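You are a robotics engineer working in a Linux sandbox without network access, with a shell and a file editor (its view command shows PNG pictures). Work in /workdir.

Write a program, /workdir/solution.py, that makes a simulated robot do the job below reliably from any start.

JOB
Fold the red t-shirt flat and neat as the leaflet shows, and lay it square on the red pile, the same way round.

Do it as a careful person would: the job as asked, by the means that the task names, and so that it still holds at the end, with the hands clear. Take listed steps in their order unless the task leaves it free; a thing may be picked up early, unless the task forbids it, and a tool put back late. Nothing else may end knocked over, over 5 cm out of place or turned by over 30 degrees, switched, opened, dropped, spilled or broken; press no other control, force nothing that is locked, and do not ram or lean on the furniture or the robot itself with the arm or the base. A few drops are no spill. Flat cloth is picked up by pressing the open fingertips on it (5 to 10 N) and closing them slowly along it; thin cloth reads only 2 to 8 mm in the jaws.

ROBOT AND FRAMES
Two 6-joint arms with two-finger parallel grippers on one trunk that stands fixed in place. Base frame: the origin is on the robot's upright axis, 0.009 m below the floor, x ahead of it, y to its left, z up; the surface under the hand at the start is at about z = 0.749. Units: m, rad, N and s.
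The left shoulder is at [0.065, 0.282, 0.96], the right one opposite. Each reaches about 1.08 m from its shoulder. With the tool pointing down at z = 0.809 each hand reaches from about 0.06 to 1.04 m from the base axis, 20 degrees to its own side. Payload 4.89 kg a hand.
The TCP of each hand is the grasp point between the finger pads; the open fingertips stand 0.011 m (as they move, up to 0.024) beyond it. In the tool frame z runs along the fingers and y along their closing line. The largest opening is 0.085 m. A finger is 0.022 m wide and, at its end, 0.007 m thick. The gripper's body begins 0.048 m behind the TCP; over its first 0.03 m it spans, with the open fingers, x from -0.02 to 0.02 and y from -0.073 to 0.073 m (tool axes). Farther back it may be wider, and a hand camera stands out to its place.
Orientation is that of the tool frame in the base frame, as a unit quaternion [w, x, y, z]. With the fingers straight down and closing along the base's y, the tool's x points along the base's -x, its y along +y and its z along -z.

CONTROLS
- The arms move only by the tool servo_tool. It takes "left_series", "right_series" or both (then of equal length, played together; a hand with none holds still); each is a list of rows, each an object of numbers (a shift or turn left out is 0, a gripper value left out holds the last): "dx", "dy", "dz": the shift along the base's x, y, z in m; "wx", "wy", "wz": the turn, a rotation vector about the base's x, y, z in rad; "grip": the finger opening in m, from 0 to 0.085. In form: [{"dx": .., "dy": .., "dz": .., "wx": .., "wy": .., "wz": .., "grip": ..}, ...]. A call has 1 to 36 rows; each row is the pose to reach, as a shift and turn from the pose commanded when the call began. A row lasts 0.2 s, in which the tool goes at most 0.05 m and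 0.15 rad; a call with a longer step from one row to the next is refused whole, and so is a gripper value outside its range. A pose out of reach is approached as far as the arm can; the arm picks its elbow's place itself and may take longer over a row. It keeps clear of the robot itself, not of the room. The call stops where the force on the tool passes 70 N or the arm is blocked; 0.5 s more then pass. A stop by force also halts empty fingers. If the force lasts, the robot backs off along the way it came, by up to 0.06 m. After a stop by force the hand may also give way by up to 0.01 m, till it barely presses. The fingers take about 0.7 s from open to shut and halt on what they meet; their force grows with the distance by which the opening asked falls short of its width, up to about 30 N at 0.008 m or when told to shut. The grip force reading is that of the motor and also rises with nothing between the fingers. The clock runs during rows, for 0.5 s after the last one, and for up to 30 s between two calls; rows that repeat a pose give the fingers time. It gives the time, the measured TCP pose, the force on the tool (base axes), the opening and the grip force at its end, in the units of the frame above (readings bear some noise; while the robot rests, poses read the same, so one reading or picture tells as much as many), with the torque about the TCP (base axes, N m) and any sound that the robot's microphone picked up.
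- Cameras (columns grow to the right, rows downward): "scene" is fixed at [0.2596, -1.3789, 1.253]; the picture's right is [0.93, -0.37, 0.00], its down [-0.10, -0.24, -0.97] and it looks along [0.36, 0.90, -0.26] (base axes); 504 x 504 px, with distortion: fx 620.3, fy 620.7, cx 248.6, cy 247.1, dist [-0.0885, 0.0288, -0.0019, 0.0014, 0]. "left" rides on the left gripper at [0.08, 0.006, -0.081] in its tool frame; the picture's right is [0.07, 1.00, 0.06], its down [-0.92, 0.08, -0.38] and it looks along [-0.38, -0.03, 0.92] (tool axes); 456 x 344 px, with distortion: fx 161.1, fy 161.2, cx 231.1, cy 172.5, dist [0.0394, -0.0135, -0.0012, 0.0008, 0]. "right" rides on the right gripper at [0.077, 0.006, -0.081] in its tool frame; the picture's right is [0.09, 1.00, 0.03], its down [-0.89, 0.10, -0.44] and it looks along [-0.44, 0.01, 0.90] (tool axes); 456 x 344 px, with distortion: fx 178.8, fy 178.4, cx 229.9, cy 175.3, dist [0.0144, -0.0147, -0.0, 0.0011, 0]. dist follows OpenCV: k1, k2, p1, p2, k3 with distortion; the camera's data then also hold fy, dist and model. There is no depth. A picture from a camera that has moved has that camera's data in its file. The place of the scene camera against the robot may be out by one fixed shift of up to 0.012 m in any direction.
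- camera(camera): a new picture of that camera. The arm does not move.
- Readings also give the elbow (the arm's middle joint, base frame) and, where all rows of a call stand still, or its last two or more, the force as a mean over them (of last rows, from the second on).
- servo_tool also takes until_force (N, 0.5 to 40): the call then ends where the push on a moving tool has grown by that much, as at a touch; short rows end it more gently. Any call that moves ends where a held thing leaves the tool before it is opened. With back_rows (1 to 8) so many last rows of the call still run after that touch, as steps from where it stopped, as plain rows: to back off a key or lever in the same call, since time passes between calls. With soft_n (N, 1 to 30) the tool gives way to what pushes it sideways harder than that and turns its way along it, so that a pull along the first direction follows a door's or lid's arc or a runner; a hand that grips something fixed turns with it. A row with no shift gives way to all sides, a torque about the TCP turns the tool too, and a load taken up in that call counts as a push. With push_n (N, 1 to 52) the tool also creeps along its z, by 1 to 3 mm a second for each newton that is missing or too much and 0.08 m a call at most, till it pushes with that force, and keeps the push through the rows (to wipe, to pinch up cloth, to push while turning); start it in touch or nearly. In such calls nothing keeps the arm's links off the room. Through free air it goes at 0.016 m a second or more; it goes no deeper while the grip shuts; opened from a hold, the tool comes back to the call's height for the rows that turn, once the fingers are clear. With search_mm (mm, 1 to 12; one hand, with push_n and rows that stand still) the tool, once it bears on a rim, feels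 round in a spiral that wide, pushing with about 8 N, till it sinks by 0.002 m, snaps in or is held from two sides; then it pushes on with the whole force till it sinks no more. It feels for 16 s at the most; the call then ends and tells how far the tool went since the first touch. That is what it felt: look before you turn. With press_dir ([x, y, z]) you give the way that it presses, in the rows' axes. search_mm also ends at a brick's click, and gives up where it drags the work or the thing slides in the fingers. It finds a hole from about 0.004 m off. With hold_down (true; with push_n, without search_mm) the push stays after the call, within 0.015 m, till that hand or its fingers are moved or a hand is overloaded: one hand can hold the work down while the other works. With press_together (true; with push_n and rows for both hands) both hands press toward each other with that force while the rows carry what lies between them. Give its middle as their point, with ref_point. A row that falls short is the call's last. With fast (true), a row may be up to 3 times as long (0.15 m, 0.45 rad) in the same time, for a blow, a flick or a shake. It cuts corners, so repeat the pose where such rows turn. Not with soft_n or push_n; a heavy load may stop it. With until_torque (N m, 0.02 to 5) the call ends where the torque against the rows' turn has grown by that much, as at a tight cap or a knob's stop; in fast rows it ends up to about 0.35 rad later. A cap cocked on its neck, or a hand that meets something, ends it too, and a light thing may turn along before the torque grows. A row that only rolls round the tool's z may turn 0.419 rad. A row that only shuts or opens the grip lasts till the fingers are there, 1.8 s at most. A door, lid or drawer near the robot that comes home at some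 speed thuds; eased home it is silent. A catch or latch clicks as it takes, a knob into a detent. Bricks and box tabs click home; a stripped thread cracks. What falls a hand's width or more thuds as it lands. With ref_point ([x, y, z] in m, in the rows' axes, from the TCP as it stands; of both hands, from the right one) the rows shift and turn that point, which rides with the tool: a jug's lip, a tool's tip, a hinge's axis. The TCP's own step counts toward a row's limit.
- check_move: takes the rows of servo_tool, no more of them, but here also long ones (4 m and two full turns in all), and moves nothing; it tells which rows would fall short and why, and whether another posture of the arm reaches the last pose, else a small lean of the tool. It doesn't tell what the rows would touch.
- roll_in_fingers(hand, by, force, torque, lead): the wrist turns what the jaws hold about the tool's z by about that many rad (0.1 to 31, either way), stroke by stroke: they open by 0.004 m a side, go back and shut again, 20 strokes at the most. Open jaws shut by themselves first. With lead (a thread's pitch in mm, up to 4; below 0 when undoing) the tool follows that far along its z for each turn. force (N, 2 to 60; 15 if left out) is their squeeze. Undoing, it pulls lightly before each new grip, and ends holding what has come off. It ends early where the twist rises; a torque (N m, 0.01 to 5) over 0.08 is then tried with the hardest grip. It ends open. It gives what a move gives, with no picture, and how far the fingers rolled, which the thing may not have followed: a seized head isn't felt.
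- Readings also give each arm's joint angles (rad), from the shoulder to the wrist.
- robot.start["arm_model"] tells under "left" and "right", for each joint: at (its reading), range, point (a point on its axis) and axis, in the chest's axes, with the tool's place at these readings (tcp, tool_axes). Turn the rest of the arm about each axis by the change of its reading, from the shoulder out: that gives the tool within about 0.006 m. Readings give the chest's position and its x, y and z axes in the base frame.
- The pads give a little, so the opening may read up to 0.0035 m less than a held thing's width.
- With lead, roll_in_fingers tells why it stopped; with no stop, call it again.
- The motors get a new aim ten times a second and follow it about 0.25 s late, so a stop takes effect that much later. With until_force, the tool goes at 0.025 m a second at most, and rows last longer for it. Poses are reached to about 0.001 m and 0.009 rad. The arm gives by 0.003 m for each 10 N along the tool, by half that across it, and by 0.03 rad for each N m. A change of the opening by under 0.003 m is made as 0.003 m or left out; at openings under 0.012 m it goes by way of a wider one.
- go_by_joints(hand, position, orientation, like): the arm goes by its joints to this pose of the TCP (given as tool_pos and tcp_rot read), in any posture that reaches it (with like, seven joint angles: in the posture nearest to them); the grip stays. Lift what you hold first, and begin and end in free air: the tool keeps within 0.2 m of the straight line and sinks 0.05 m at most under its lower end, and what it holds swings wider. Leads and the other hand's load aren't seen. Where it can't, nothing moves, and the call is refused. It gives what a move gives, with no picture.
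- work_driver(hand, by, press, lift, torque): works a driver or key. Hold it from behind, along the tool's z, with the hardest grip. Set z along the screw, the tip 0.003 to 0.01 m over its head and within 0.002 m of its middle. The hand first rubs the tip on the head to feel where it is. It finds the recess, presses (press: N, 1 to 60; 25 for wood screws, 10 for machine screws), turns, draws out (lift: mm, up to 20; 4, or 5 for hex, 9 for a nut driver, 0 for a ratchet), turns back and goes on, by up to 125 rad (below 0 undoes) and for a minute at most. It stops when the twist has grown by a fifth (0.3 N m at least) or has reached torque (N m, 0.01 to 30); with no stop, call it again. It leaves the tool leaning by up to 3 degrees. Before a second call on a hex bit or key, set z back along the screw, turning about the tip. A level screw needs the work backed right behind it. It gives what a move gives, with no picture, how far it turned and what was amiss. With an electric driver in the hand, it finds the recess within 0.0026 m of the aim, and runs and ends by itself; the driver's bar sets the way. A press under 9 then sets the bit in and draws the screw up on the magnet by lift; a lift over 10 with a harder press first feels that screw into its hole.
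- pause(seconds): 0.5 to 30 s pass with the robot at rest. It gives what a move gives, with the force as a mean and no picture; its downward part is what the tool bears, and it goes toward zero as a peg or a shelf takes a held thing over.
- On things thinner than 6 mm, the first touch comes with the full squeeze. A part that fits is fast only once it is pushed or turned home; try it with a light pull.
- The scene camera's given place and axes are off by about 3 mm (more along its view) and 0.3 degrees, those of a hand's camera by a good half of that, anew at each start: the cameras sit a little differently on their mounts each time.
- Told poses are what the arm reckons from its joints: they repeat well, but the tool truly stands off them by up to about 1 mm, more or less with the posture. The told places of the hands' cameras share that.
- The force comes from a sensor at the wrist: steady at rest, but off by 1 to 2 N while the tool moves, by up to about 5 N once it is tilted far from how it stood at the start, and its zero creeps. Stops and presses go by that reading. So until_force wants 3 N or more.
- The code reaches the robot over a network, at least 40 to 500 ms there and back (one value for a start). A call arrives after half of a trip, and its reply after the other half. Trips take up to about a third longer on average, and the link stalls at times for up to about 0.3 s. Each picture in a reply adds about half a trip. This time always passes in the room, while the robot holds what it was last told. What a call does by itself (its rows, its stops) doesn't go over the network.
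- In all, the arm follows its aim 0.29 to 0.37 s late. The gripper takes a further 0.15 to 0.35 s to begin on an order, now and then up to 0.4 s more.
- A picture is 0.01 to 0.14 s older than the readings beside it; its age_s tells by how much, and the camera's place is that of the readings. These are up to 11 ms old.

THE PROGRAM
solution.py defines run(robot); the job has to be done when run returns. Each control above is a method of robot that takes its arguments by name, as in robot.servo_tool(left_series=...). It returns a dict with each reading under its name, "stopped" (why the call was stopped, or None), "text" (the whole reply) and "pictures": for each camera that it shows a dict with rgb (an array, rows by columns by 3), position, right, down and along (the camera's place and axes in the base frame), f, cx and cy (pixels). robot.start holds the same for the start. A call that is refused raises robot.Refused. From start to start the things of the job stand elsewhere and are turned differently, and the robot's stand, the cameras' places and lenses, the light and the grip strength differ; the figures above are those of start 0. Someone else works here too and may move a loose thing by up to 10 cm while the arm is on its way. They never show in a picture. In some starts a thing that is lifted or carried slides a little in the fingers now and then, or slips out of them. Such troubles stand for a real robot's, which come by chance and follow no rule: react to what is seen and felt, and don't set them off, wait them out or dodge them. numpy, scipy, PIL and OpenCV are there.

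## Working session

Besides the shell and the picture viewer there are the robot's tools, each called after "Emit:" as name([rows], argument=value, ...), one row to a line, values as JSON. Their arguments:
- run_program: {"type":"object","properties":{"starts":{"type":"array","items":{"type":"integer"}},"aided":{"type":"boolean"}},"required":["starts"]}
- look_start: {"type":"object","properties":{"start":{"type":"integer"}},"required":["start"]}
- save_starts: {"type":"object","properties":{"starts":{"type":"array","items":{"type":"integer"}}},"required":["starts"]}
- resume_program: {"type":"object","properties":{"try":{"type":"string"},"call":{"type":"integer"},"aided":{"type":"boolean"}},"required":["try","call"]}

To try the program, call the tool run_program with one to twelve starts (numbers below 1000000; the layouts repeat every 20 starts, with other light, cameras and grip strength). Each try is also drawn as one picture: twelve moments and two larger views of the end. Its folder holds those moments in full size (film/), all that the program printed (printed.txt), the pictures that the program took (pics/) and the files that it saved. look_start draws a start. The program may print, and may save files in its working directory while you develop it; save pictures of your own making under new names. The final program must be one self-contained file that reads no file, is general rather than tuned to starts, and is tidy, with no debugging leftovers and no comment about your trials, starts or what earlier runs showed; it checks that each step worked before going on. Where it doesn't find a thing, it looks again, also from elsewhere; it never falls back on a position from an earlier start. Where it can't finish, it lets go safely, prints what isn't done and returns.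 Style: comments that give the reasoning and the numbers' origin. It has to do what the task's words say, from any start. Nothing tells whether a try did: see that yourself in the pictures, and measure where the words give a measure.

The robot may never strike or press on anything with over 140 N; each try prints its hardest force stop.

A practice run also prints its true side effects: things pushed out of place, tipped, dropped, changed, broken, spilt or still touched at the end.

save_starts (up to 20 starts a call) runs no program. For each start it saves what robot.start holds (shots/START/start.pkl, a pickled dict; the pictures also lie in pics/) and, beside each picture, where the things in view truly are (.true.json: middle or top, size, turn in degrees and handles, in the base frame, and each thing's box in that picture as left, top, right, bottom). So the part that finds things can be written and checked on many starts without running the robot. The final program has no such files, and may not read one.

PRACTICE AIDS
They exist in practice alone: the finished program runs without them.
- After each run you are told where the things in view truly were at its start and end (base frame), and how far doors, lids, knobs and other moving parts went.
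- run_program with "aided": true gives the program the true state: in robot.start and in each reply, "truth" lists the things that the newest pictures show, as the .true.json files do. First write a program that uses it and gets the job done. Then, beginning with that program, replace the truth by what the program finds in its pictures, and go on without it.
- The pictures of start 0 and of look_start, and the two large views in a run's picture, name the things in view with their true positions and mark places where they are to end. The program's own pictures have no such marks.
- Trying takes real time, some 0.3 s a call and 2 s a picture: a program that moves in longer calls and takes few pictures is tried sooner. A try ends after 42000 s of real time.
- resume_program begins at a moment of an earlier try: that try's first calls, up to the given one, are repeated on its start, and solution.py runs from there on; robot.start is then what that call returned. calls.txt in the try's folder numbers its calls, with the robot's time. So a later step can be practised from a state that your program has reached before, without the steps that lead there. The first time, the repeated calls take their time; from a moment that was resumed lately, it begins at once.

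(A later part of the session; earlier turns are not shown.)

```bash
cd /workdir && wc -l src/* && cat build.sh && cat src/a_head.py src/c_arms.py
```

```text
    84 src/a_head.py
   250 src/b_vision.py
    66 src/base0.py
   539 src/c_arms.py
   147 src/d_shirt.py
    46 src/dev.py
    11 src/e1.py
    11 src/e2.py
    81 src/e3.py
     8 src/e4.py
   168 src/e_scout.py
   165 src/f_moves.py
   687 src/g_job.py
    16 src/x1.py
    52 src/x2.py
    18 src/x3.py
    40 src/x4.py
    32 src/x5.py
    22 src/x6.py
    38 src/x7.py
  2481 total
#!/bin/bash
cd /workdir/src; cat a_head.py b_vision.py c_arms.py d_shirt.py e_scout.py f_moves.py g_job.py "$@" > ../solution.py; python3 -m py_compile ../solution.py
"""Fold the red t-shirt as the leaflet shows and lay it on the pile."""
import contextlib
import functools
import itertools

import cv2
import numpy as np
from scipy import ndimage, optimize
from scipy.spatial import cKDTree
from scipy.spatial.transform import Rotation

HANDS = ('left', 'right')
SIDE = {'left': 1, 'right': -1}

# Sizes of the things, in m, as the cameras measure them.
TABLE_SIZE = (0.70, 1.20)
LEAFLET_SIZE = (0.193, 0.42)
LEAFLET_HEIGHT = 0.265
LEAFLET_LEAN = 0.135           # how far its top edge stands behind its foot
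ROUGH_TABLE_Z = 0.745          # the task's figure; good to 15 mm, so it is then felt


class Setback(Exception):
    """A step did not work, but looking again and going on may mend it."""


class GiveUp(Exception):
    """The job cannot be finished."""


# ---------------------------------------------------------------- plane geometry

def unit(v):
    return np.asarray(v, float) / np.linalg.norm(v)


def dot(a, b):
    return np.einsum('...i,...i', a, b)


def heading(angle):
    return np.array([np.cos(angle), np.sin(angle)])


def angle_of(v):
    return np.arctan2(v[1], v[0])


def wrap(angle):
    return (angle + np.pi) % (2 * np.pi) - np.pi


def left_of(v):
    return np.array([-v[1], v[0]])


class Frame:
    """A place and a heading on the table; with a size, the rectangle around it."""

    def __init__(self, centre, angle, size=(0, 0)):
        self.centre = np.array(centre, float)
        self.angle = float(angle)
        self.size = np.array(size, float)
        self.axes = np.array([heading(angle), left_of(heading(angle))])

    def coordinates(self, points):
        points = np.asarray(points)
        x, y = points[..., 0] - self.centre[0], points[..., 1] - self.centre[1]
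        return [x * axis[0] + y * axis[1] for axis in self.axes]

    def local(self, points):
        return np.stack(self.coordinates(points), -1)

    def world(self, points):
        return np.asarray(points) @ self.axes + self.centre

    def outside(self, points):
        """Distance of points from the rectangle, below zero within it."""
        x, y = (np.abs(part) - size / 2 for part, size in zip(self.coordinates(points), self.size))
        return np.where((x > 0) & (y > 0), np.sqrt(x * x + y * y), np.maximum(x, y))

    def corners(self):
        return self.world(self.size / 2 * [[1, 1], [-1, 1], [-1, -1], [1, -1]])


# ---------------------------------------------------------------- the arms' shape and reach
#
# A pose is six numbers: the place of the shut fingertips, the yaw of the line along which
# the fingers close (0: along y), and the level direction in which the fingers lean, as long
# as their angle from the vertical. Blending such numbers never winds the wrist the long way.

# Lengths between the joint axes, from robot.start['arm_model'].
UPPER_ARM, FOREARM, WRIST_INSET, WRIST_LINK, WRIST_TO_TCP = 0.425, 0.392, 0.134, 0.100, 0.242
TCP_TO_TIP = 0.024
REACH = UPPER_ARM + FOREARM - 0.008     # short of the straight elbow, where the arm crawls
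FULL_LENGTH = np.hypot(REACH + np.hypot(WRIST_TO_TCP + TCP_TO_TIP, WRIST_LINK), WRIST_INSET)
ROLL_RANGE = 2.9                        # the last joint ends at 3.05 rad
BALLS = np.array([0.06, 0.06, 0.06, 0.07, 0.07, 0.05, 0.05, 0.05,    # upper arm, elbow, forearm
                  0.06, 0.06, 0.06, 0.05, 0.045,                     # wrist and gripper body
                  0.03, 0.026, 0.026, 0.02])                         # camera, knuckles, fingers
# The robot keeps an arm 3 cm off the other's upper arm, and a gripper 5.5 cm.
GUARD = np.outer(np.arange(len(BALLS)) < 4, np.where(np.arange(len(BALLS)) < 11, 0.03, 0.055))
NEAREST = BALLS + BALLS[:, None] + np.maximum(GUARD, GUARD.T)
UP = np.array([0, 0, 1.0])


def rotation_of(poses):
    """The tool's axes as columns: turned by the yaw while pointing down, then leaned."""
    yaw, lean = poses[..., 3], poses[..., 4:]
    angle = np.hypot(lean[..., :1], lean[..., 1:])
    fingers = np.concatenate([lean * np.sinc(angle / np.pi), -np.cos(angle)], -1)
    closing = np.stack([-np.sin(yaw), np.cos(yaw), 0 * yaw], -1)
    closing -= dot(closing, fingers)[..., None] * (fingers - UP) / (1 + np.cos(angle))
    return np.stack([np.cross(closing, fingers), closing, fingers], -1)


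def pose_from(tcp, rotation):
    fingers = rotation[:, 2]
    slope = np.hypot(*fingers[:2])
    pose = np.r_[tcp + TCP_TO_TIP * fingers, 0, fingers[:2] * np.arctan2(slope, -fingers[2]) / max(slope, 1e-9)]
    rest = rotation_of(pose).T @ rotation
    pose[3] = -angle_of(rest[:, 0])
    return pose


def pose_at(xy, z, closing, lean=(0, 0)):
    """The pose with the fingertips at a place, closing along a level direction."""
    return np.r_[xy, z, angle_of(closing) - np.pi / 2, lean]


def raised(pose, by):
    return pose + np.r_[0, 0, by, 0, 0, 0]


def turned(poses, by):
    return poses + np.r_[0, 0, 0, by, 0, 0]


def withdrawn(poses):
    """Where hands go after letting go: back along their fingers, then up."""
    back = np.array(poses)
    back[..., :3] -= 0.045 * rotation_of(back)[..., 2]
    return np.stack([back, raised(back, 0.08)], -2)


def tip_rise(opening):
    """How far open fingertips stand back from shut ones: 13 mm wide open, on 57 mm links."""
    return 0.057 - np.sqrt(0.057 ** 2 - (opening / 2 - 0.0063) ** 2)


class Arm:
    """Where an arm's links are in a pose, elbow up."""

    def __init__(self, hand, start):
        self.side = SIDE[hand]
        self.base = np.add(start['arm_model'][hand]['point'][0], start['chest position'])

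    def shape(self, poses):
        """Middles of balls that cover the arm, its overreach, and its joints' spare travel."""
        rotation = rotation_of(poses)
        tool_x, tool_y, tool_z = np.moveaxis(rotation, -1, 0)
        tip = poses[..., :3]
        wrist = tip - (WRIST_TO_TCP + TCP_TO_TIP) * tool_z
        out = wrist - self.base
        radius = np.maximum(np.hypot(out[..., 0], out[..., 1]), 0.14)
        bearing = np.arctan2(out[..., 1], out[..., 0]) + self.side * np.arcsin(WRIST_INSET / radius)
        ahead = np.stack([np.cos(bearing), np.sin(bearing), 0 * bearing], -1)
        across = np.cross(UP, ahead)
        link = np.cross(tool_z, across)
        off_singular = np.sqrt(dot(link, link))
        link /= np.maximum(off_singular, 1e-6)[..., None]
        knee = wrist - WRIST_LINK * link
        run, rise = dot(knee - self.base, ahead), knee[..., 2] - self.base[2]
        span = np.hypot(run, rise)
        lift = np.arctan2(rise, run) + np.arccos(np.clip(
            (UPPER_ARM ** 2 + span ** 2 - FOREARM ** 2) / (2 * UPPER_ARM * span), -1, 1))
        upper = UPPER_ARM * (np.cos(lift)[..., None] * ahead + np.sin(lift)[..., None] * UP)
        inset = -self.side * WRIST_INSET * across
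        elbow, end = self.base + upper, knee - inset
        balls = [self.base + inset + f * upper for f in (0.05, 0.38, 0.7, 1)]
        balls += [elbow + f * (end - elbow) for f in (0, 0.25, 0.5, 0.75, 1)]
        balls += [knee, wrist, tip - 0.19 * tool_z, tip - 0.12 * tool_z, tip - 0.11 * tool_z + 0.085 * tool_x,
                  tip - 0.075 * tool_z + 0.04 * tool_y, tip - 0.075 * tool_z - 0.04 * tool_y, tip - 0.02 * tool_z]
        roll = np.arctan2(-dot(link, tool_y), -dot(link, tool_x))
        wound = poses[..., 3] - bearing
        roll = wound + wrap(roll - wound)
        balls = np.stack(balls, -2)
        off_trunk = np.sqrt(balls[..., 0] ** 2 + balls[..., 1] ** 2) - BALLS - np.where(balls[..., 2] < 1.1, 0.1, 0.04)
        spare = np.minimum.reduce([span - 0.25, radius - 0.25, 0.3 * (off_singular - 0.45),
                                   0.3 * (ROLL_RANGE - np.abs(roll)), off_trunk.min(-1)])
        return balls, span - REACH, spare

    def drawn_in(self, poses, margin=0):
        """The poses, each brought toward the shoulder by as much as it is out of reach."""
        poses = np.array(poses, float)
        for _ in range(4):
            out = poses[..., :2] - self.base[:2]
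            over = np.maximum(self.shape(poses)[1] + margin, 0)
            poses[..., :2] -= out * (over / np.linalg.norm(out, axis=-1))[..., None]
        return poses


def gap_between(balls, other):
    apart = np.sqrt(np.abs((balls ** 2).sum(-1)[..., :, None] + (other ** 2).sum(-1)[..., None, :]
                           - 2 * balls @ np.swapaxes(other, -1, -2)))
    return (apart - NEAREST).min((-1, -2))


# The share of the shirt that may hang over the table's rim. Cloth slides on the table with a
# third of its load, and the rim adds to that, so it would slip off with a share of 0.36.
OVERHANG = 0.27


class Room:
    """What has been found out about the table and the things on it."""

    def __init__(self):
        self.z = ROUGH_TABLE_Z
        self.table = self.leaflet = self.pile = None
        self.pile_height = 0.065

    @contextlib.contextmanager
    def imagine(self, **things):
        """Plan as if these things stood otherwise."""
        known = dict(vars(self))
        vars(self).update(things)
        try:
            yield
        finally:

    def gap(self, balls):
        """The least clearance of an arm from the things; fingers may touch table and pile."""
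        height = balls[..., 2] - self.z
        gap = (height - BALLS)[..., :-1].min(-1) + 0.015
        if self.pile:
            apart = np.maximum(self.pile.outside(balls), height - self.pile_height + 0.015)
            gap = np.minimum(gap, (apart - BALLS)[..., :-1].min(-1))
            # Tall furniture stands 0.12 m beyond the table's end that is farther from the pile;
            # beside the robot its handles halve that distance.
            ahead, aside = self.table.coordinates(balls)
            beyond = -np.sign(self.table.local(self.pile.centre)[1]) * aside - TABLE_SIZE[1] / 2
            gap = np.minimum(gap, (np.where(ahead < -0.55, 0.06, 0.12) - beyond - BALLS).min(-1))
        if self.leaflet:
            behind_foot = self.leaflet.coordinates(balls)[0] + LEAFLET_SIZE[0] / 2
            off_face = (height * LEAFLET_LEAN - behind_foot * LEAFLET_HEIGHT) / np.hypot(LEAFLET_LEAN, LEAFLET_HEIGHT)
            apart = np.maximum.reduce([self.leaflet.outside(balls), height - LEAFLET_HEIGHT, off_face])
            gap = np.minimum(gap, (apart - BALLS).min(-1) - 0.015)
        return gap

    def clear(self, points):
        """How far points on the table are from the pile and the leaflet."""
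        return np.minimum(self.pile.outside(points), self.leaflet.outside(points) - 0.01)

    def free(self, points):
        """How far they are from those and from the table's rim."""
        return np.minimum(-self.table.outside(points), self.clear(points))

    def hanging(self, rims):
        """The share of an outline's depth that lies beyond the table's rim."""
        beyond = self.table.outside(rims)
        return beyond.max(-1) / np.ptp(beyond, axis=-1)

    def spots(self, margin):
        """Places on the table, 3 cm apart, with that much free room around them."""
        spots = self.table.world(lattice(*(np.arange(-size / 2, size / 2, 0.03) for size in TABLE_SIZE)))
        return spots[self.free(spots) > margin]

    def headings(self, degrees):
        return self.table.angle + np.radians(np.arange(0, 360, degrees))

    def places(self, outline, angles):
        """Frames in which cloth of this outline stays on the table and off the other things, and
        the cost of a narrow fit in each."""
        middle, rim = outline.mean(0), outline[::12]
        spots = self.spots(0.08)
        spots = spots[np.linalg.norm(spots, axis=1) < 1.05]
        frames = []
        for angle in angles:
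            turn = Frame((0, 0), angle)
            rims = spots[:, None] + turn.world(rim - middle)
            roomy = (self.clear(rims).min(-1) > 0.015) & (self.hanging(rims) < OVERHANG)
            frames += [Frame(spot - turn.world(middle), angle) for spot in spots[roomy]]
        free = np.array([self.free(frame.world(rim)).min() for frame in frames])
        return np.array(frames), np.interp(free, (-0.13, -0.08, 0.015, 0.05), (25, 10, 0.7, 0))


# ---------------------------------------------------------------- choosing hands and leans

IMPOSSIBLE = 100.0
LEVEL_LEANS = np.radians(sorted(range(-64, 65, 8), key=abs))
FREE_LEANS = np.array([[0, 0]] + [np.radians(tilt) * heading(a) for tilt in (12, 25, 40, 58)
                                  for a in np.radians(np.arange(0, 360, 36))])
LONGEST_LEAN = np.arctan2(WRIST_TO_TCP + TCP_TO_TIP, WRIST_LINK)    # puts the hand in line with the arm
STRETCHES = np.array([0.25, 0.45, 0.6, 0.75, 0.88, 1])              # shares of the way to that lean


def tightness(gap):
    """The cost of a clearance: nothing from 4 cm on, and prohibitive below zero."""
    return np.where(gap < 0, IMPOSSIBLE * (1 - gap), (np.maximum(0.04 - gap, 0) / 0.04) ** 2)


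class Planner:
    """Fits wished-for tracks of poses to the arms.

    Fingers that press on the table must both touch it, so in a track's `pressed` stages a
    hand may lean only about its closing line; in the others any way. A hand may also be
    turned by half a turn, and by `turns` where the closing line is not critical: one list of
    angles for all tracks or one for each, which `turning` applies.
    """

    def __init__(self, arms, room):
        self.arms, self.room = arms, room

    def choices(self, hand, tracks, pressed):
        """For tracks (..., stage, 6): poses (..., stage, lean, 6), their balls and their costs."""
        arm = self.arms[hand]
        tracks = np.array(tracks, float)
        yaw = np.unwrap(tracks[..., 3], axis=-1)
        out = tracks[..., :2] - arm.base[:2]
        wound = yaw - np.arctan2(out[..., 1], out[..., 0]) - 0.2 * arm.side
        middle = (wound.max(-1, keepdims=True) + wound.min(-1, keepdims=True)) / 2
        tracks[..., 3] = yaw + wrap(middle) - middle
        longest = LONGEST_LEAN * out / np.linalg.norm(out, axis=-1, keepdims=True) - tracks[..., 4:]
        leans = np.concatenate([np.broadcast_to(FREE_LEANS, tracks.shape[:-1] + FREE_LEANS.shape),
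                                STRETCHES[:, None] * longest[..., None, :]], -2)
        level = np.resize(LEVEL_LEANS, leans.shape[-2])[:, None]
        weight, on_table = np.ones((tracks.shape[-2], 1)), np.ones(leans.shape[:-1])
        for stage in pressed:
            leans[..., stage, :, :] = level * np.moveaxis(heading(tracks[..., stage, 3]), 0, -1)[..., None, :]
< truncated lines 355-384 >
...hand in zip(costs, order))
                       for order in itertools.permutations(HANDS, len(costs))], 0)

    def step_costs(self, frames, tracks_in, **options):
        """The rough cost of a step in each frame. Most are ruled out by the arms' length alone."""
        tracks = np.array([tracks_in(frame, self.room.z) for frame in frames])
        costs = np.full(len(frames), 10 * IMPOSSIBLE)
        near = np.flatnonzero(self.at_arms_length(tracks)) if len(frames) else []
        for first in range(0, len(near), 60):
            costs[near[first:first + 60]] = self.rough_cost(tracks[near[first:first + 60]], **options)
        return costs

    def plan(self, tracks, turns=(0,), orders=None, **options):
        """The cheapest way to follow one or two tracks: its cost, and poses for each hand.

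        `orders` lists which hands may take the tracks. With `held`, the yaws stay as given.
        """
        best = (np.inf, None)
        for order in orders or itertools.permutations(HANDS, len(tracks)):
            ways = [self.ways(*each, **options) for each in zip(order, tracks, itertools.cycle(np.atleast_2d(turns)))]
            for pair in sorted(itertools.product(*ways), key=lambda pair: sum(way[0] for way in pair))[:12]:
                if sum(way[0] for way in pair) >= best[0] or best[1] and max(way[0] for way in pair) > IMPOSSIBLE:
                    break
                cost, poses = self.together(order, [way[2:] for way in pair])
                cost += sum(way[1] for way in pair)
                if cost < best[0]:
                    best = (cost, dict(zip(order, poses)))
        return best

    def demand(self, tracks, **options):
        cost, plan = self.plan(tracks, **options)
        if cost > IMPOSSIBLE:
            raise Setback('the arms cannot reach for the next step')
        return plan

    def best(self, options, tracks_of, tries=25, **settings):
        """Of options given as (rough cost, further cost, option), the cheapest that can be planned:
        its whole cost, the plan and the option."""
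        best = (IMPOSSIBLE, None, None)
        for count, (rough, further, option) in enumerate(sorted(options, key=lambda o: o[0] + o[1])):
            if rough + further >= best[0] or count > tries * (1 if best[1] else 20):
                break
            cost, plan = self.plan(tracks_of(option), **settings)
            if cost + further < best[0]:
                best = (cost + further, plan, option)
        return best

    def gap(self, order, poses):
        """The least clearance of these hands in poses (hand, ..., 6), from all that limits them."""
        shapes = [self.arms[hand].shape(part) for hand, part in zip(order, poses)]
        gaps = [np.minimum.reduce([self.room.gap(balls), spare, -4 * over]) for balls, over, spare in shapes]
        return np.minimum.reduce(gaps + [gap_between(shapes[0][0], other[0]) for other in shapes[1:]])

    def together(self, order, ways):
        """Stage by stage, the leans that keep the arms apart, on the way too, and change least."""
        total, chosen = 0, []
        extra = np.zeros((len(ways), 1, 2))
        stages = len(ways[0][0])
        for stage in range(stages):
            poses, balls, costs = (np.array([way[k][stage] for way in ways]) for k in range(3))
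            leans = poses[..., 4:] - poses[:, :1, 4:]
            costs += 0.5 * ((leans - extra) ** 2).sum(-1)
            for thorough in (False, True):
                if thorough:
                    joint = costs[0] if len(ways) == 1 else (
                        costs[0][:, None] + costs[1] + tightness(gap_between(balls[0][:, None], balls[1])))
                    picks = np.array(np.unravel_index(np.argsort(joint, axis=None)[:40], joint.shape))
                else:
                    picks = costs.argmin(1, keepdims=True)
                ends = np.take_along_axis(poses, picks[..., None], 1)[:, :, None]
                before = chosen[-1][:, None, None] if chosen else ends
                passed = before + (ends - before) * np.linspace(0.2, 1, 5)[:, None]
                if chosen and stage == stages - 1:
                    away = [self.arms[hand].drawn_in(withdrawn(end[:, 0]), 0.01) for hand, end in zip(order, ends)]
                    passed = np.concatenate([passed, away], 2)
                gap = self.gap(order, passed).min(-1)
                cost = np.take_along_axis(costs, picks, 1).sum(0) + tightness(gap)
                if gap[0] > 0.035 or costs.min(1).max() > IMPOSSIBLE:
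                    break
            total += cost.min()
            extra = np.take_along_axis(leans, picks[:, cost.argmin(), None, None], 1)
            chosen.append(ends[:, cost.argmin(), 0])
            if total > IMPOSSIBLE:
                break
        return total, np.swapaxes(chosen, 0, 1)


# ---------------------------------------------------------------- moving and looking

ROW_SHIFT, ROW_TURN, CALL_ROWS = 0.044, 0.14, 36      # just inside servo_tool's limits
WIDE_OPEN = 0.085
PRESS_N = 7                                           # the task asks for 5 to 10 N on cloth


class Hands:
    """The robot's controls in terms of poses."""

    def __init__(self, robot, room):
        self.robot, self.room = robot, room
        self.arms = {hand: Arm(hand, robot.start) for hand in HANDS}
        self.pose = {}
        self.note(robot.start)
        # A picture is clear from its top edge to the fingertips, 30 degrees ahead of the tool's
        # axis. This is how far ahead of that axis the middle of the clear part lies.
        self.squint = {}
        for hand in HANDS:
            camera = robot.start['pictures'][hand]
            pitch = np.arcsin(-rotation_of(self.pose[hand])[:, 0] @ camera['along'])
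            self.squint[hand] = (np.radians(30) + pitch - np.arctan2(camera['cy'], camera['f'])) / 2

    def note(self, reply):
        self.reply = reply
        for hand in HANDS:
            rotation = Rotation.from_quat(np.roll(reply[hand + '_tcp_rot'], -1)).as_matrix()
            # Of the yaws a whole turn apart, only one lies within the last joint's range.
            pose = pose_from(np.array(reply[hand + '_tool_pos']), rotation)
            poses = pose + np.outer((0, 1, -1), (0, 0, 0, 2 * np.pi, 0, 0))
            self.pose[hand] = poses[self.arms[hand].shape(poses)[2].argmax()]

    def width(self, hand):
        return self.reply[hand + '_width']

    def force(self, hand):
        return np.array(self.reply[hand + '_ft_force'])

    def home(self, hand):
        """Where a hand waits: as far out to its own side as the room allows."""
        arm = self.arms[hand]
        poses = np.array([np.r_[arm.base + [0.42, aside * arm.side, 0.17], 0, 0, 0]
                          for aside in np.arange(0.03 if self.room.pile else -WRIST_INSET, -0.26, -0.02)])
        return poses[np.minimum(self.room.gap(arm.shape(poses)[0]), 0.04).argmax()]

    def blend(self, tracks, pace=ROW_SHIFT):
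        """Poses row by row from where the hands are through the stages of their tracks."""
        stops = np.array([np.vstack([self.pose[hand], track]) for hand, track in tracks.items()])
        paces = np.broadcast_to(pace, stops.shape[1] - 1)
        rows = []
        for k, step in enumerate(paces):
            leg = stops[:, k + 1] - stops[:, k]
            turn = np.hypot(leg[:, 3], np.linalg.norm(leg[:, 4:], axis=1)).max() * 1.15
            count = int(np.ceil(max(np.linalg.norm(leg[:, :3], axis=1).max() / step,
                                    turn / (ROW_TURN * max(1, step / ROW_SHIFT)), 1)))
            rows += [stops[:, k] + leg * (n + 1) / count for n in range(count)]
        return dict(zip(tracks, np.swapaxes(rows, 0, 1)))

    def play(self, rows, grip=None, **options):
        """Run rows of poses; `grip` is one opening or one for each row. True if a touch ended it."""
        count = len(next(iter(rows.values())))
        for first in range(0, count, CALL_ROWS):
            part = slice(first, first + CALL_ROWS)
            series = {}
            for hand, poses in rows.items():
                poses = np.vstack([self.pose[hand], poses[part]])
                rotation = rotation_of(poses)
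                tcp = poses[:, :3] - TCP_TO_TIP * rotation[:, :, 2]
                steps = np.c_[tcp[1:] - tcp[0], Rotation.from_matrix(rotation[1:] @ rotation[0].T).as_rotvec()]
                if grip is not None:
                    steps = np.c_[steps, np.broadcast_to(grip, count)[part]]
                series[hand + '_series'] = [dict(zip(('dx', 'dy', 'dz', 'wx', 'wy', 'wz', 'grip'), step))
                                            for step in steps.tolist()]
            try:
                self.note(self.robot.servo_tool(**series, **options))
            except self.robot.Refused as refusal:
                raise Setback(f'a move was refused: {refusal}')
            stopped = self.reply['stopped']
            if stopped and 'as much as was asked' in stopped:
                return True
            if stopped:
                raise Setback(stopped)
            short = max(np.linalg.norm(self.pose[hand][:3] - poses[part][-1][:3]) for hand, poses in rows.items())
            if short > 0.015 and 'push_n' not in options:
                raise Setback(f'a hand fell short by {short:.3f} m')
        return False

    def follow(self, tracks, pace=ROW_SHIFT, grip=None, **options):
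        if np.max(pace) > ROW_SHIFT:
            options['fast'] = True
        return self.play(self.blend(tracks, pace), grip, **options)

    def clearance(self, rows):
        """The least gap along rows of poses, for the arms against each other and the things."""
        shapes = [self.arms[hand].shape(np.atleast_2d(rows.get(hand, self.pose[hand]))) for hand in HANDS]
        return min(gap_between(shapes[0][0], shapes[1][0]).min(),
                   *(min(self.room.gap(balls).min(), spare.min() + 0.02) for balls, _, spare in shapes))

    def go(self, goals, grip=None, then=None):
        """Bring empty hands to poses through free air. A hand with no goal makes way, also for
        the tracks `then` that are to follow."""
        goals = dict(goals)
        for hand in HANDS:
            if hand not in goals:
                other, = goals
                ahead = self.blend({other: np.vstack([goals[other], *(then or {}).values()])})[other]
                crowded = gap_between(self.arms[other].shape(ahead)[0], self.arms[hand].shape(self.pose[hand])[0])
                goals[hand] = self.home(hand) if crowded.min() < 0.08 else self.pose[hand]
        best = (-np.inf, None)
        ways = itertools.product((0.13, 0.34), ('direct', 'early', 'late', 'by home'))
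        for pair in itertools.product(ways, repeat=2):
            tracks = {}
            for hand, (height, style) in zip(HANDS, pair):
                leave, arrive = (raised(pose, max(0, self.room.z + height - pose[2]))
                                 for pose in (self.pose[hand], goals[hand]))
                middle = {'direct': (leave + arrive) / 2, 'early': arrive, 'late': leave,
                          'by home': self.home(hand)}[style]
                tracks[hand] = [leave, middle, arrive, goals[hand]]
            rows = {hand: self.arms[hand].drawn_in(poses) for hand, poses in self.blend(tracks, 0.04).items()}
            worth = min(self.clearance(rows), 0.03) - 2e-4 * len(rows['left'])
            if worth > best[0]:
                best = (worth, rows)
        if self.clearance(best[1]) < min(self.clearance({}), 0) - 0.015:
            raise Setback('no clear way for the hands')
        self.play(best[1], grip)

    def picture(self, hand):
        """A picture from a hand's camera, with a mask of what the robot itself hides in it."""
        picture = dict(self.robot.camera(camera=hand)['pictures'][hand])
        rows, cols = picture['rgb'].shape[:2]
        pixels = np.stack(np.meshgrid(np.arange(1.5, cols, 4), np.arange(1.5, rows, 4)), -1)
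        lens = np.array([[picture['f'], 0, picture['cx']], [0, picture.get('fy', picture['f']), picture['cy']], [0, 0, 1]])
        flat = cv2.undistortPoints(pixels.reshape(-1, 1, 2), lens, np.array(picture.get('dist', (0,) * 5), float))[:, 0]
        rays = np.c_[flat, np.ones(len(flat))] @ np.array([picture['right'], picture['down'], picture['along']])
        rays /= np.linalg.norm(rays, axis=1, keepdims=True)
        # Its own fingers hide all beyond the line from the lens over the fingertips' edge.
        rotation = rotation_of(self.pose[hand])
        to_edge = (self.pose[hand][:3] - picture['position']) @ rotation + [0.015, 0, 0.002]
        in_tool = rays @ rotation
        hidden = in_tool[:, 0] * to_edge[2] < in_tool[:, 2] * to_edge[0]
        for other in HANDS:
            balls = self.arms[other].shape(self.pose[other])[0] - picture['position']
            for ball, radius in list(zip(balls, BALLS + 0.025))[:9 if other == hand else None]:
                hidden |= rays @ ball > np.sqrt(max(ball @ ball - radius ** 2, 0))
        picture['hidden'] = cv2.resize(hidden.reshape(pixels.shape[:2]).astype(np.uint8), (cols, rows),
                                       interpolation=cv2.INTER_NEAREST)
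        return picture

    def viewpoint(self, hand, target, height, over=None):
        """A pose from which a hand's camera sees the target from as nearly above `over` as the
        arm allows, and its cost."""
        arm = self.arms[hand]
        over = target if over is None else over
        out = unit(over - arm.base[:2])
        back, turn, tilt, higher = lattice(np.arange(-0.06, 0.7, 0.03), np.radians([0, 25, -25, 50, -50]),
                                           np.radians([0, 7]), [0, 0.08, 0.16]).reshape(-1, 4).T
        lens = np.c_[over - back[:, None] * out, self.room.z + height + higher]
        yaw = angle_of(out) + turn
        aim = target - lens[:, :2]
        slope = np.maximum(np.linalg.norm(aim, axis=1), 1e-6)
        lean = aim * (np.arctan2(slope, height + higher) / slope)[:, None] + (heading(yaw) * (tilt - self.squint[hand])).T
        poses = np.c_[lens, yaw, lean]
        poses[:, :3] += rotation_of(poses) @ [-0.078, 0, 0.105]
        balls, too_far, spare = arm.shape(poses)
        cost = (0.1 * tightness(np.minimum.reduce([self.room.gap(balls), spare, -4 * too_far]))
                + np.abs(back) + 0.02 * np.abs(turn) + 0.3 * tilt + 0.6 * higher)
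        return cost.min(), poses[cost.argmin()]

    def look(self, target, height, over=None, hands=HANDS):
        """A picture of a place on the table, taken by the hand that has the better view."""
        views = {hand: self.viewpoint(hand, target, height, over) for hand in hands}
        hand = min(views, key=lambda hand: views[hand][0] + 0.05 * np.linalg.norm(views[hand][1][:3] - self.home(hand)[:3]))
        goals = {other: self.home(other) for other in HANDS}
        goals[hand] = views[hand][1]
        self.go(goals)
        return self.picture(hand)
```

```bash
cd /workdir && cat src/f_moves.py
```

```text
# ---------------------------------------------------------------- the tracks of each step
#
# Each step is laid out in the shirt's frame, so that it can be tried on paper for any place
# on the table. A track begins where the finger on the cloth stands during the pinch.

BITE = 0.025                   # from the cloth's edge to that finger
LAYER = 0.0028                 # fingertips on the flat shirt's two layers stand 5.6 mm high
SLOPE_SHARE = 0.55
HANG = LENGTH + 0.035          # held this high by any edge, the shirt clears the table
WIDEST_HOLD = 0.56             # from a cuff to the far corner of the hem, less the bites
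LET_GO_LEAN = np.radians(35)   # fingers that point back along the cloth leave its edge flat
CREASE_OPENING = 0.056         # the eight layers of the last crease bulge further out
CREASE_HELD = 0.022            # how far that crease comes to lie behind the fingertips
CREASE_SPAN = FOLDED_SIZE[1] - 2 * BITE
FROM_HEM = np.array([(1, 0), (1, 0)])       # the ways in which two pinches sweep the cloth
FROM_SIDES = np.array([(0, -1), (0, 1)])
UNMOVED = Frame((0, 0), 0)


def pinch_pose(spot, z, inward, layers=2, opening=PINCH_OPENING):
    """Open fingers with one tip on a spot of the cloth. They lean so that the other tip,
    beyond the cloth's edge, is just clear of the table."""
    slope = (SLOPE_SHARE * layers * LAYER) / opening
    return pose_at(spot - inward * opening / 2, z + 0.005, inward, slope * inward)


def carried(before, after, stages):
    """Stages between two pairs of poses, in which the pair turns about its middle as one body."""
    pairs = np.array([before, after])
    middles = pairs[..., :2].mean(1, keepdims=True)
    pairs[..., :2] -= middles
    turn = wrap(angle_of(pairs[1, 0]) - angle_of(pairs[0, 0]))
    pairs[1, :, 3] = pairs[0, :, 3] + turn + wrap(pairs[1, :, 3] - pairs[0, :, 3] - turn)
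    poses = np.zeros((2, stages, 6))
    for k, share in enumerate(np.linspace(0, 1, stages + 2)[1:-1]):
        for pair, middle, weight, angle in zip(pairs, middles, (1 - share, share), turn * np.array([share, share - 1])):
            axes = Frame((0, 0), angle).axes
            poses[:, k] += weight * np.c_[middle + pair[:, :2] @ axes, pair[:, 2], pair[:, 3] + angle, pair[:, 4:] @ axes]
    return poses


def joined(first, second, stages=3):
    """Two pairs of tracks, with the carry from the one to the other."""
    first, second = np.array(first), np.array(second)
    return np.concatenate([first, carried(first[:, -1], second[:, 0], stages), second], 1)


def take_tracks(frame, z, spots, inward):
    """Pinch the cloth's edge at these spots and raise it a little."""
    return [[pinch_pose(spot, z, into), pose_at(spot, z + 0.04, into)]
            for spot, into in zip(frame.world(spots), inward @ frame.axes)]


def lay_tracks(frame, z, span=2 * (HALF_WIDTH - BITE) + 0.005, closing=FROM_HEM):
    """Lay the hanging shirt down a 45 degree slope, so that it trails behind the hands."""
    end = BITE - TOP
    stages = ((end + HANG, HANG, 0), (end + HANG / 2, HANG / 2, 0), (end + 0.05, 0.045, 0.7), (end, 0.016, 0.7))
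    return [[pose_at(frame.world((along, side * span / 2)), z + height, across @ frame.axes,
                     share * LET_GO_LEAN * frame.axes[0]) for along, height, share in stages]
            for side, across in zip((1, -1), closing)]


def shake_tracks(take, frame, z, span):
    """Lift the shirt, draw the hands apart (stage 5) and lay it down. How far they get is not
    known beforehand, so the tracks hold the lay at the widest and at the narrowest."""
    narrow = joined(take, lay_tracks(frame, z, span, FROM_SIDES), 2)
    return np.concatenate([narrow[:, :5], lay_tracks(frame, z, WIDEST_HOLD, FROM_SIDES), narrow[:, -1:]], 1)


def fold_tracks(spots, landings, z, layers, stages):
    """Carry cloth over a crease. The arc is a quarter flatter than a circle, or it would lift the crease."""
    return [[pinch_pose(spot, z, unit(landing - spot), layers)]
            + [pose_at(spot + (landing - spot) * (1 - np.cos(np.pi * share)) / 2,
                       z + 0.005 + share * (2 * layers * LAYER + 0.003)
                       + 0.375 * np.linalg.norm(landing - spot) * np.sin(np.pi * share),
                       landing - spot, share * LET_GO_LEAN * unit(spot - landing))
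               for share in np.linspace(0, 1, stages)[1:]] for spot, landing in zip(spots, landings)]


def skewed(tracks, angle):
    """Folding tracks with the pinch turned about the finger on the cloth. A fold mirrors the
    cloth, so the hand ends turned as far the other way."""
    tracks = np.array(tracks)
    first, turn = tracks[..., 0, :], Frame((0, 0), angle)
    to_finger = PINCH_OPENING / 2 * np.moveaxis(heading(first[..., 3] + np.pi / 2), 0, -1)
    first[..., :2] += to_finger - turn.world(to_finger)
    first[..., 4:] = turn.world(first[..., 4:])
    tracks[..., 3] += angle * np.cos(np.linspace(0, np.pi, tracks.shape[-2]))
    return tracks


def side_skews(side):
    """How the two pinches of a side fold may be turned, so that an arm can lean out to reach.
    The corner of the hem can be taken all the way round to the hem's own edge."""
    return dict(turns=[side * np.linspace(-0.8, 1.6, 7), np.linspace(-0.8, 0.8, 7)], turning=skewed)


def within_edges(sight, spot, *outward):
    """The spot, moved till it is one bite from the true edges in these directions."""
    for direction in outward if sight else ():
        spot = sight.edge(spot, direction) - BITE * direction
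    return spot


def side_tracks(frame, z, side, sight=None, stages=3, second=False):
    """One hand takes the hem's corner, the other the cuff near its upper corner.

    The second crease is measured from where the first truly lies, so that they run parallel.
    """
    up, out = frame.axes * [[1], [side]]
    hem, cuff = frame.world(HALF_OUTLINE[[0, 3]] * [1, side])
    if sight:
        cuff = sight.rim[np.argmax(sight.rim @ (out + 0.25 * up))]
    spots = np.array([within_edges(sight, hem + BITE * (up - out), out, -up),
                      within_edges(sight, cuff - 0.012 * up, out) - (0 if sight else BITE) * out])
    along = frame.local(spots)[:, 0]
    opposite = frame.world(np.c_[along, -side * crease(along)])
    if second:
        opposite = np.array([sight.edge(point, -out) for point in opposite])
    across = unit(out - TAPER * up)
    beyond = (spots - opposite) @ across - 2 * crease(along)
    return fold_tracks(spots, spots - 2 * np.outer(beyond, across), z, 2, stages)


def hem_tracks(frame, z, sight=None, stages=3):
    """Both hands take the hem by the creases and lay it just beyond the collar's top. It draws
    level when the shirt is turned over, because it then goes round the outside of the bend."""
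    spots = np.array([within_edges(sight, frame.world((BITE - TOP, side * (crease(-TOP) - BITE))),
                                   side * frame.axes[1], -frame.axes[0]) for side in (1, -1)])
    landings = frame.world(np.c_[np.full(2, TOP + 0.007 - BITE), frame.local(spots)[:, 1]])
    return fold_tracks(spots, landings, z, 4, stages)


def lift_tracks(frame, z, sight=None):
    """Peel the folded shirt off the table by its last crease, where the fingers clamp the flaps too."""
    up, left = frame.axes
    spots = [within_edges(sight, frame.world((BITE + 0.007, side * CREASE_SPAN / 2)), -up, side * left) + 0.003 * up
             for side in (1, -1)]
    return [[pinch_pose(spot, z, up, 4, CREASE_OPENING)]
            + [pose_at(spot + along * up, z + height, up) for along, height in ((0.04, 0.13), (0.16, 0.3))]
            for spot in spots]


def pile_tracks(pile, z, span=CREASE_SPAN):
    """Draw the hanging shirt from the pile's far edge to its near one, which turns it over."""
    hang = TOP - CREASE_HELD
    stages = ((hang - 0.11, hang + 0.03, 0), (hang + 0.01, hang + 0.018, 0), (hang / 2 + 0.005, hang / 2 + 0.014, 0.3),
              (0.025, 0.04, 0.85), (0, 0.02, 1))
    return [[pose_at(pile.world((CREASE_HELD - FOLDED_SIZE[0] / 2 + along, side * span / 2)), z + height,
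                     -pile.axes[0], share * 0.5 * LET_GO_LEAN * pile.axes[0]) for along, height, share in stages]
            for side in (-1, 1)]


def on_the_way(frame, goal, shares, pivot=(0, 0)):
    """Frames between two, the pivot going straight and the rest turning about it."""
    turn, start, end = wrap(goal.angle - frame.angle), frame.world(pivot), goal.world(pivot)
    frames = [Frame(start + share * (end - start), frame.angle + share * turn) for share in shares]
    return [Frame(at.world(np.negative(pivot)), at.angle) for at in frames]


def slide_track(frames, z, spot=(0, 0), closing=np.pi / 2):
    """Fingertips that press on a spot of a thing, and shift and turn with it through these frames."""
    return [pose_at(at.world(spot), z + 0.005, heading(at.angle + closing)) for at in frames]
```

```bash
cd /workdir && sed -n 265,305p src/c_arms.py
```

```text
            poses, balls, costs = self.choices(hand, turned(turning(tracks, turn), half), pressed)
            yield 3 * turn ** 2 + costs.min(-1).sum(-1), 3 * turn ** 2, poses, balls, costs

    def alone(self, hand, tracks, **options):
        """The cost of many tracks (..., stage, 6) for an arm, if the other were not there."""
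        return np.min([way[0] for way in self.ways(hand, tracks, **options)], 0)

    def rough_cost(self, tracks, turns=(0,), **options):
        """The cost of many sets of tracks (set, track, stage, 6), the arms taken one by one."""
        costs = [{hand: self.alone(hand, track, turns=angles, **options) for hand in HANDS}
                 for track, angles in zip(tracks.swapaxes(0, 1), itertools.cycle(np.atleast_2d(turns)))]
        return np.min([sum(cost[hand] for cost, hand in zip(costs, order))
                       for order in itertools.permutations(HANDS, len(costs))], 0)

    def step_costs(self, frames, tracks_in, **options):
        """The rough cost of a step in each frame. Most are ruled out by the arms' length alone."""
        tracks = np.array([tracks_in(frame, self.room.z) for frame in frames])
        costs = np.full(len(frames), 10 * IMPOSSIBLE)
        near = np.flatnonzero(self.at_arms_length(tracks)) if len(frames) else []
        for first in range(0, len(near), 60):
            costs[near[first:first + 60]] = self.rough_cost(tracks[near[first:first + 60]], **options)
        return costs

    def plan(self, tracks, turns=(0,), orders=None, **options):
        """The cheapest way to follow one or two tracks: its cost, and poses for each hand.

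        `orders` lists which hands may take the tracks. With `held`, the yaws stay as given.
        """
        best = (np.inf, None)
        for order in orders or itertools.permutations(HANDS, len(tracks)):
            ways = [self.ways(*each, **options) for each in zip(order, tracks, itertools.cycle(np.atleast_2d(turns)))]
            for pair in sorted(itertools.product(*ways), key=lambda pair: sum(way[0] for way in pair))[:12]:
                if sum(way[0] for way in pair) >= best[0] or best[1] and max(way[0] for way in pair) > IMPOSSIBLE:
                    break
                cost, poses = self.together(order, [way[2:] for way in pair])
                cost += sum(way[1] for way in pair)
                if cost < best[0]:
                    best = (cost, dict(zip(order, poses)))
        return best

    def demand(self, tracks, **options):
```

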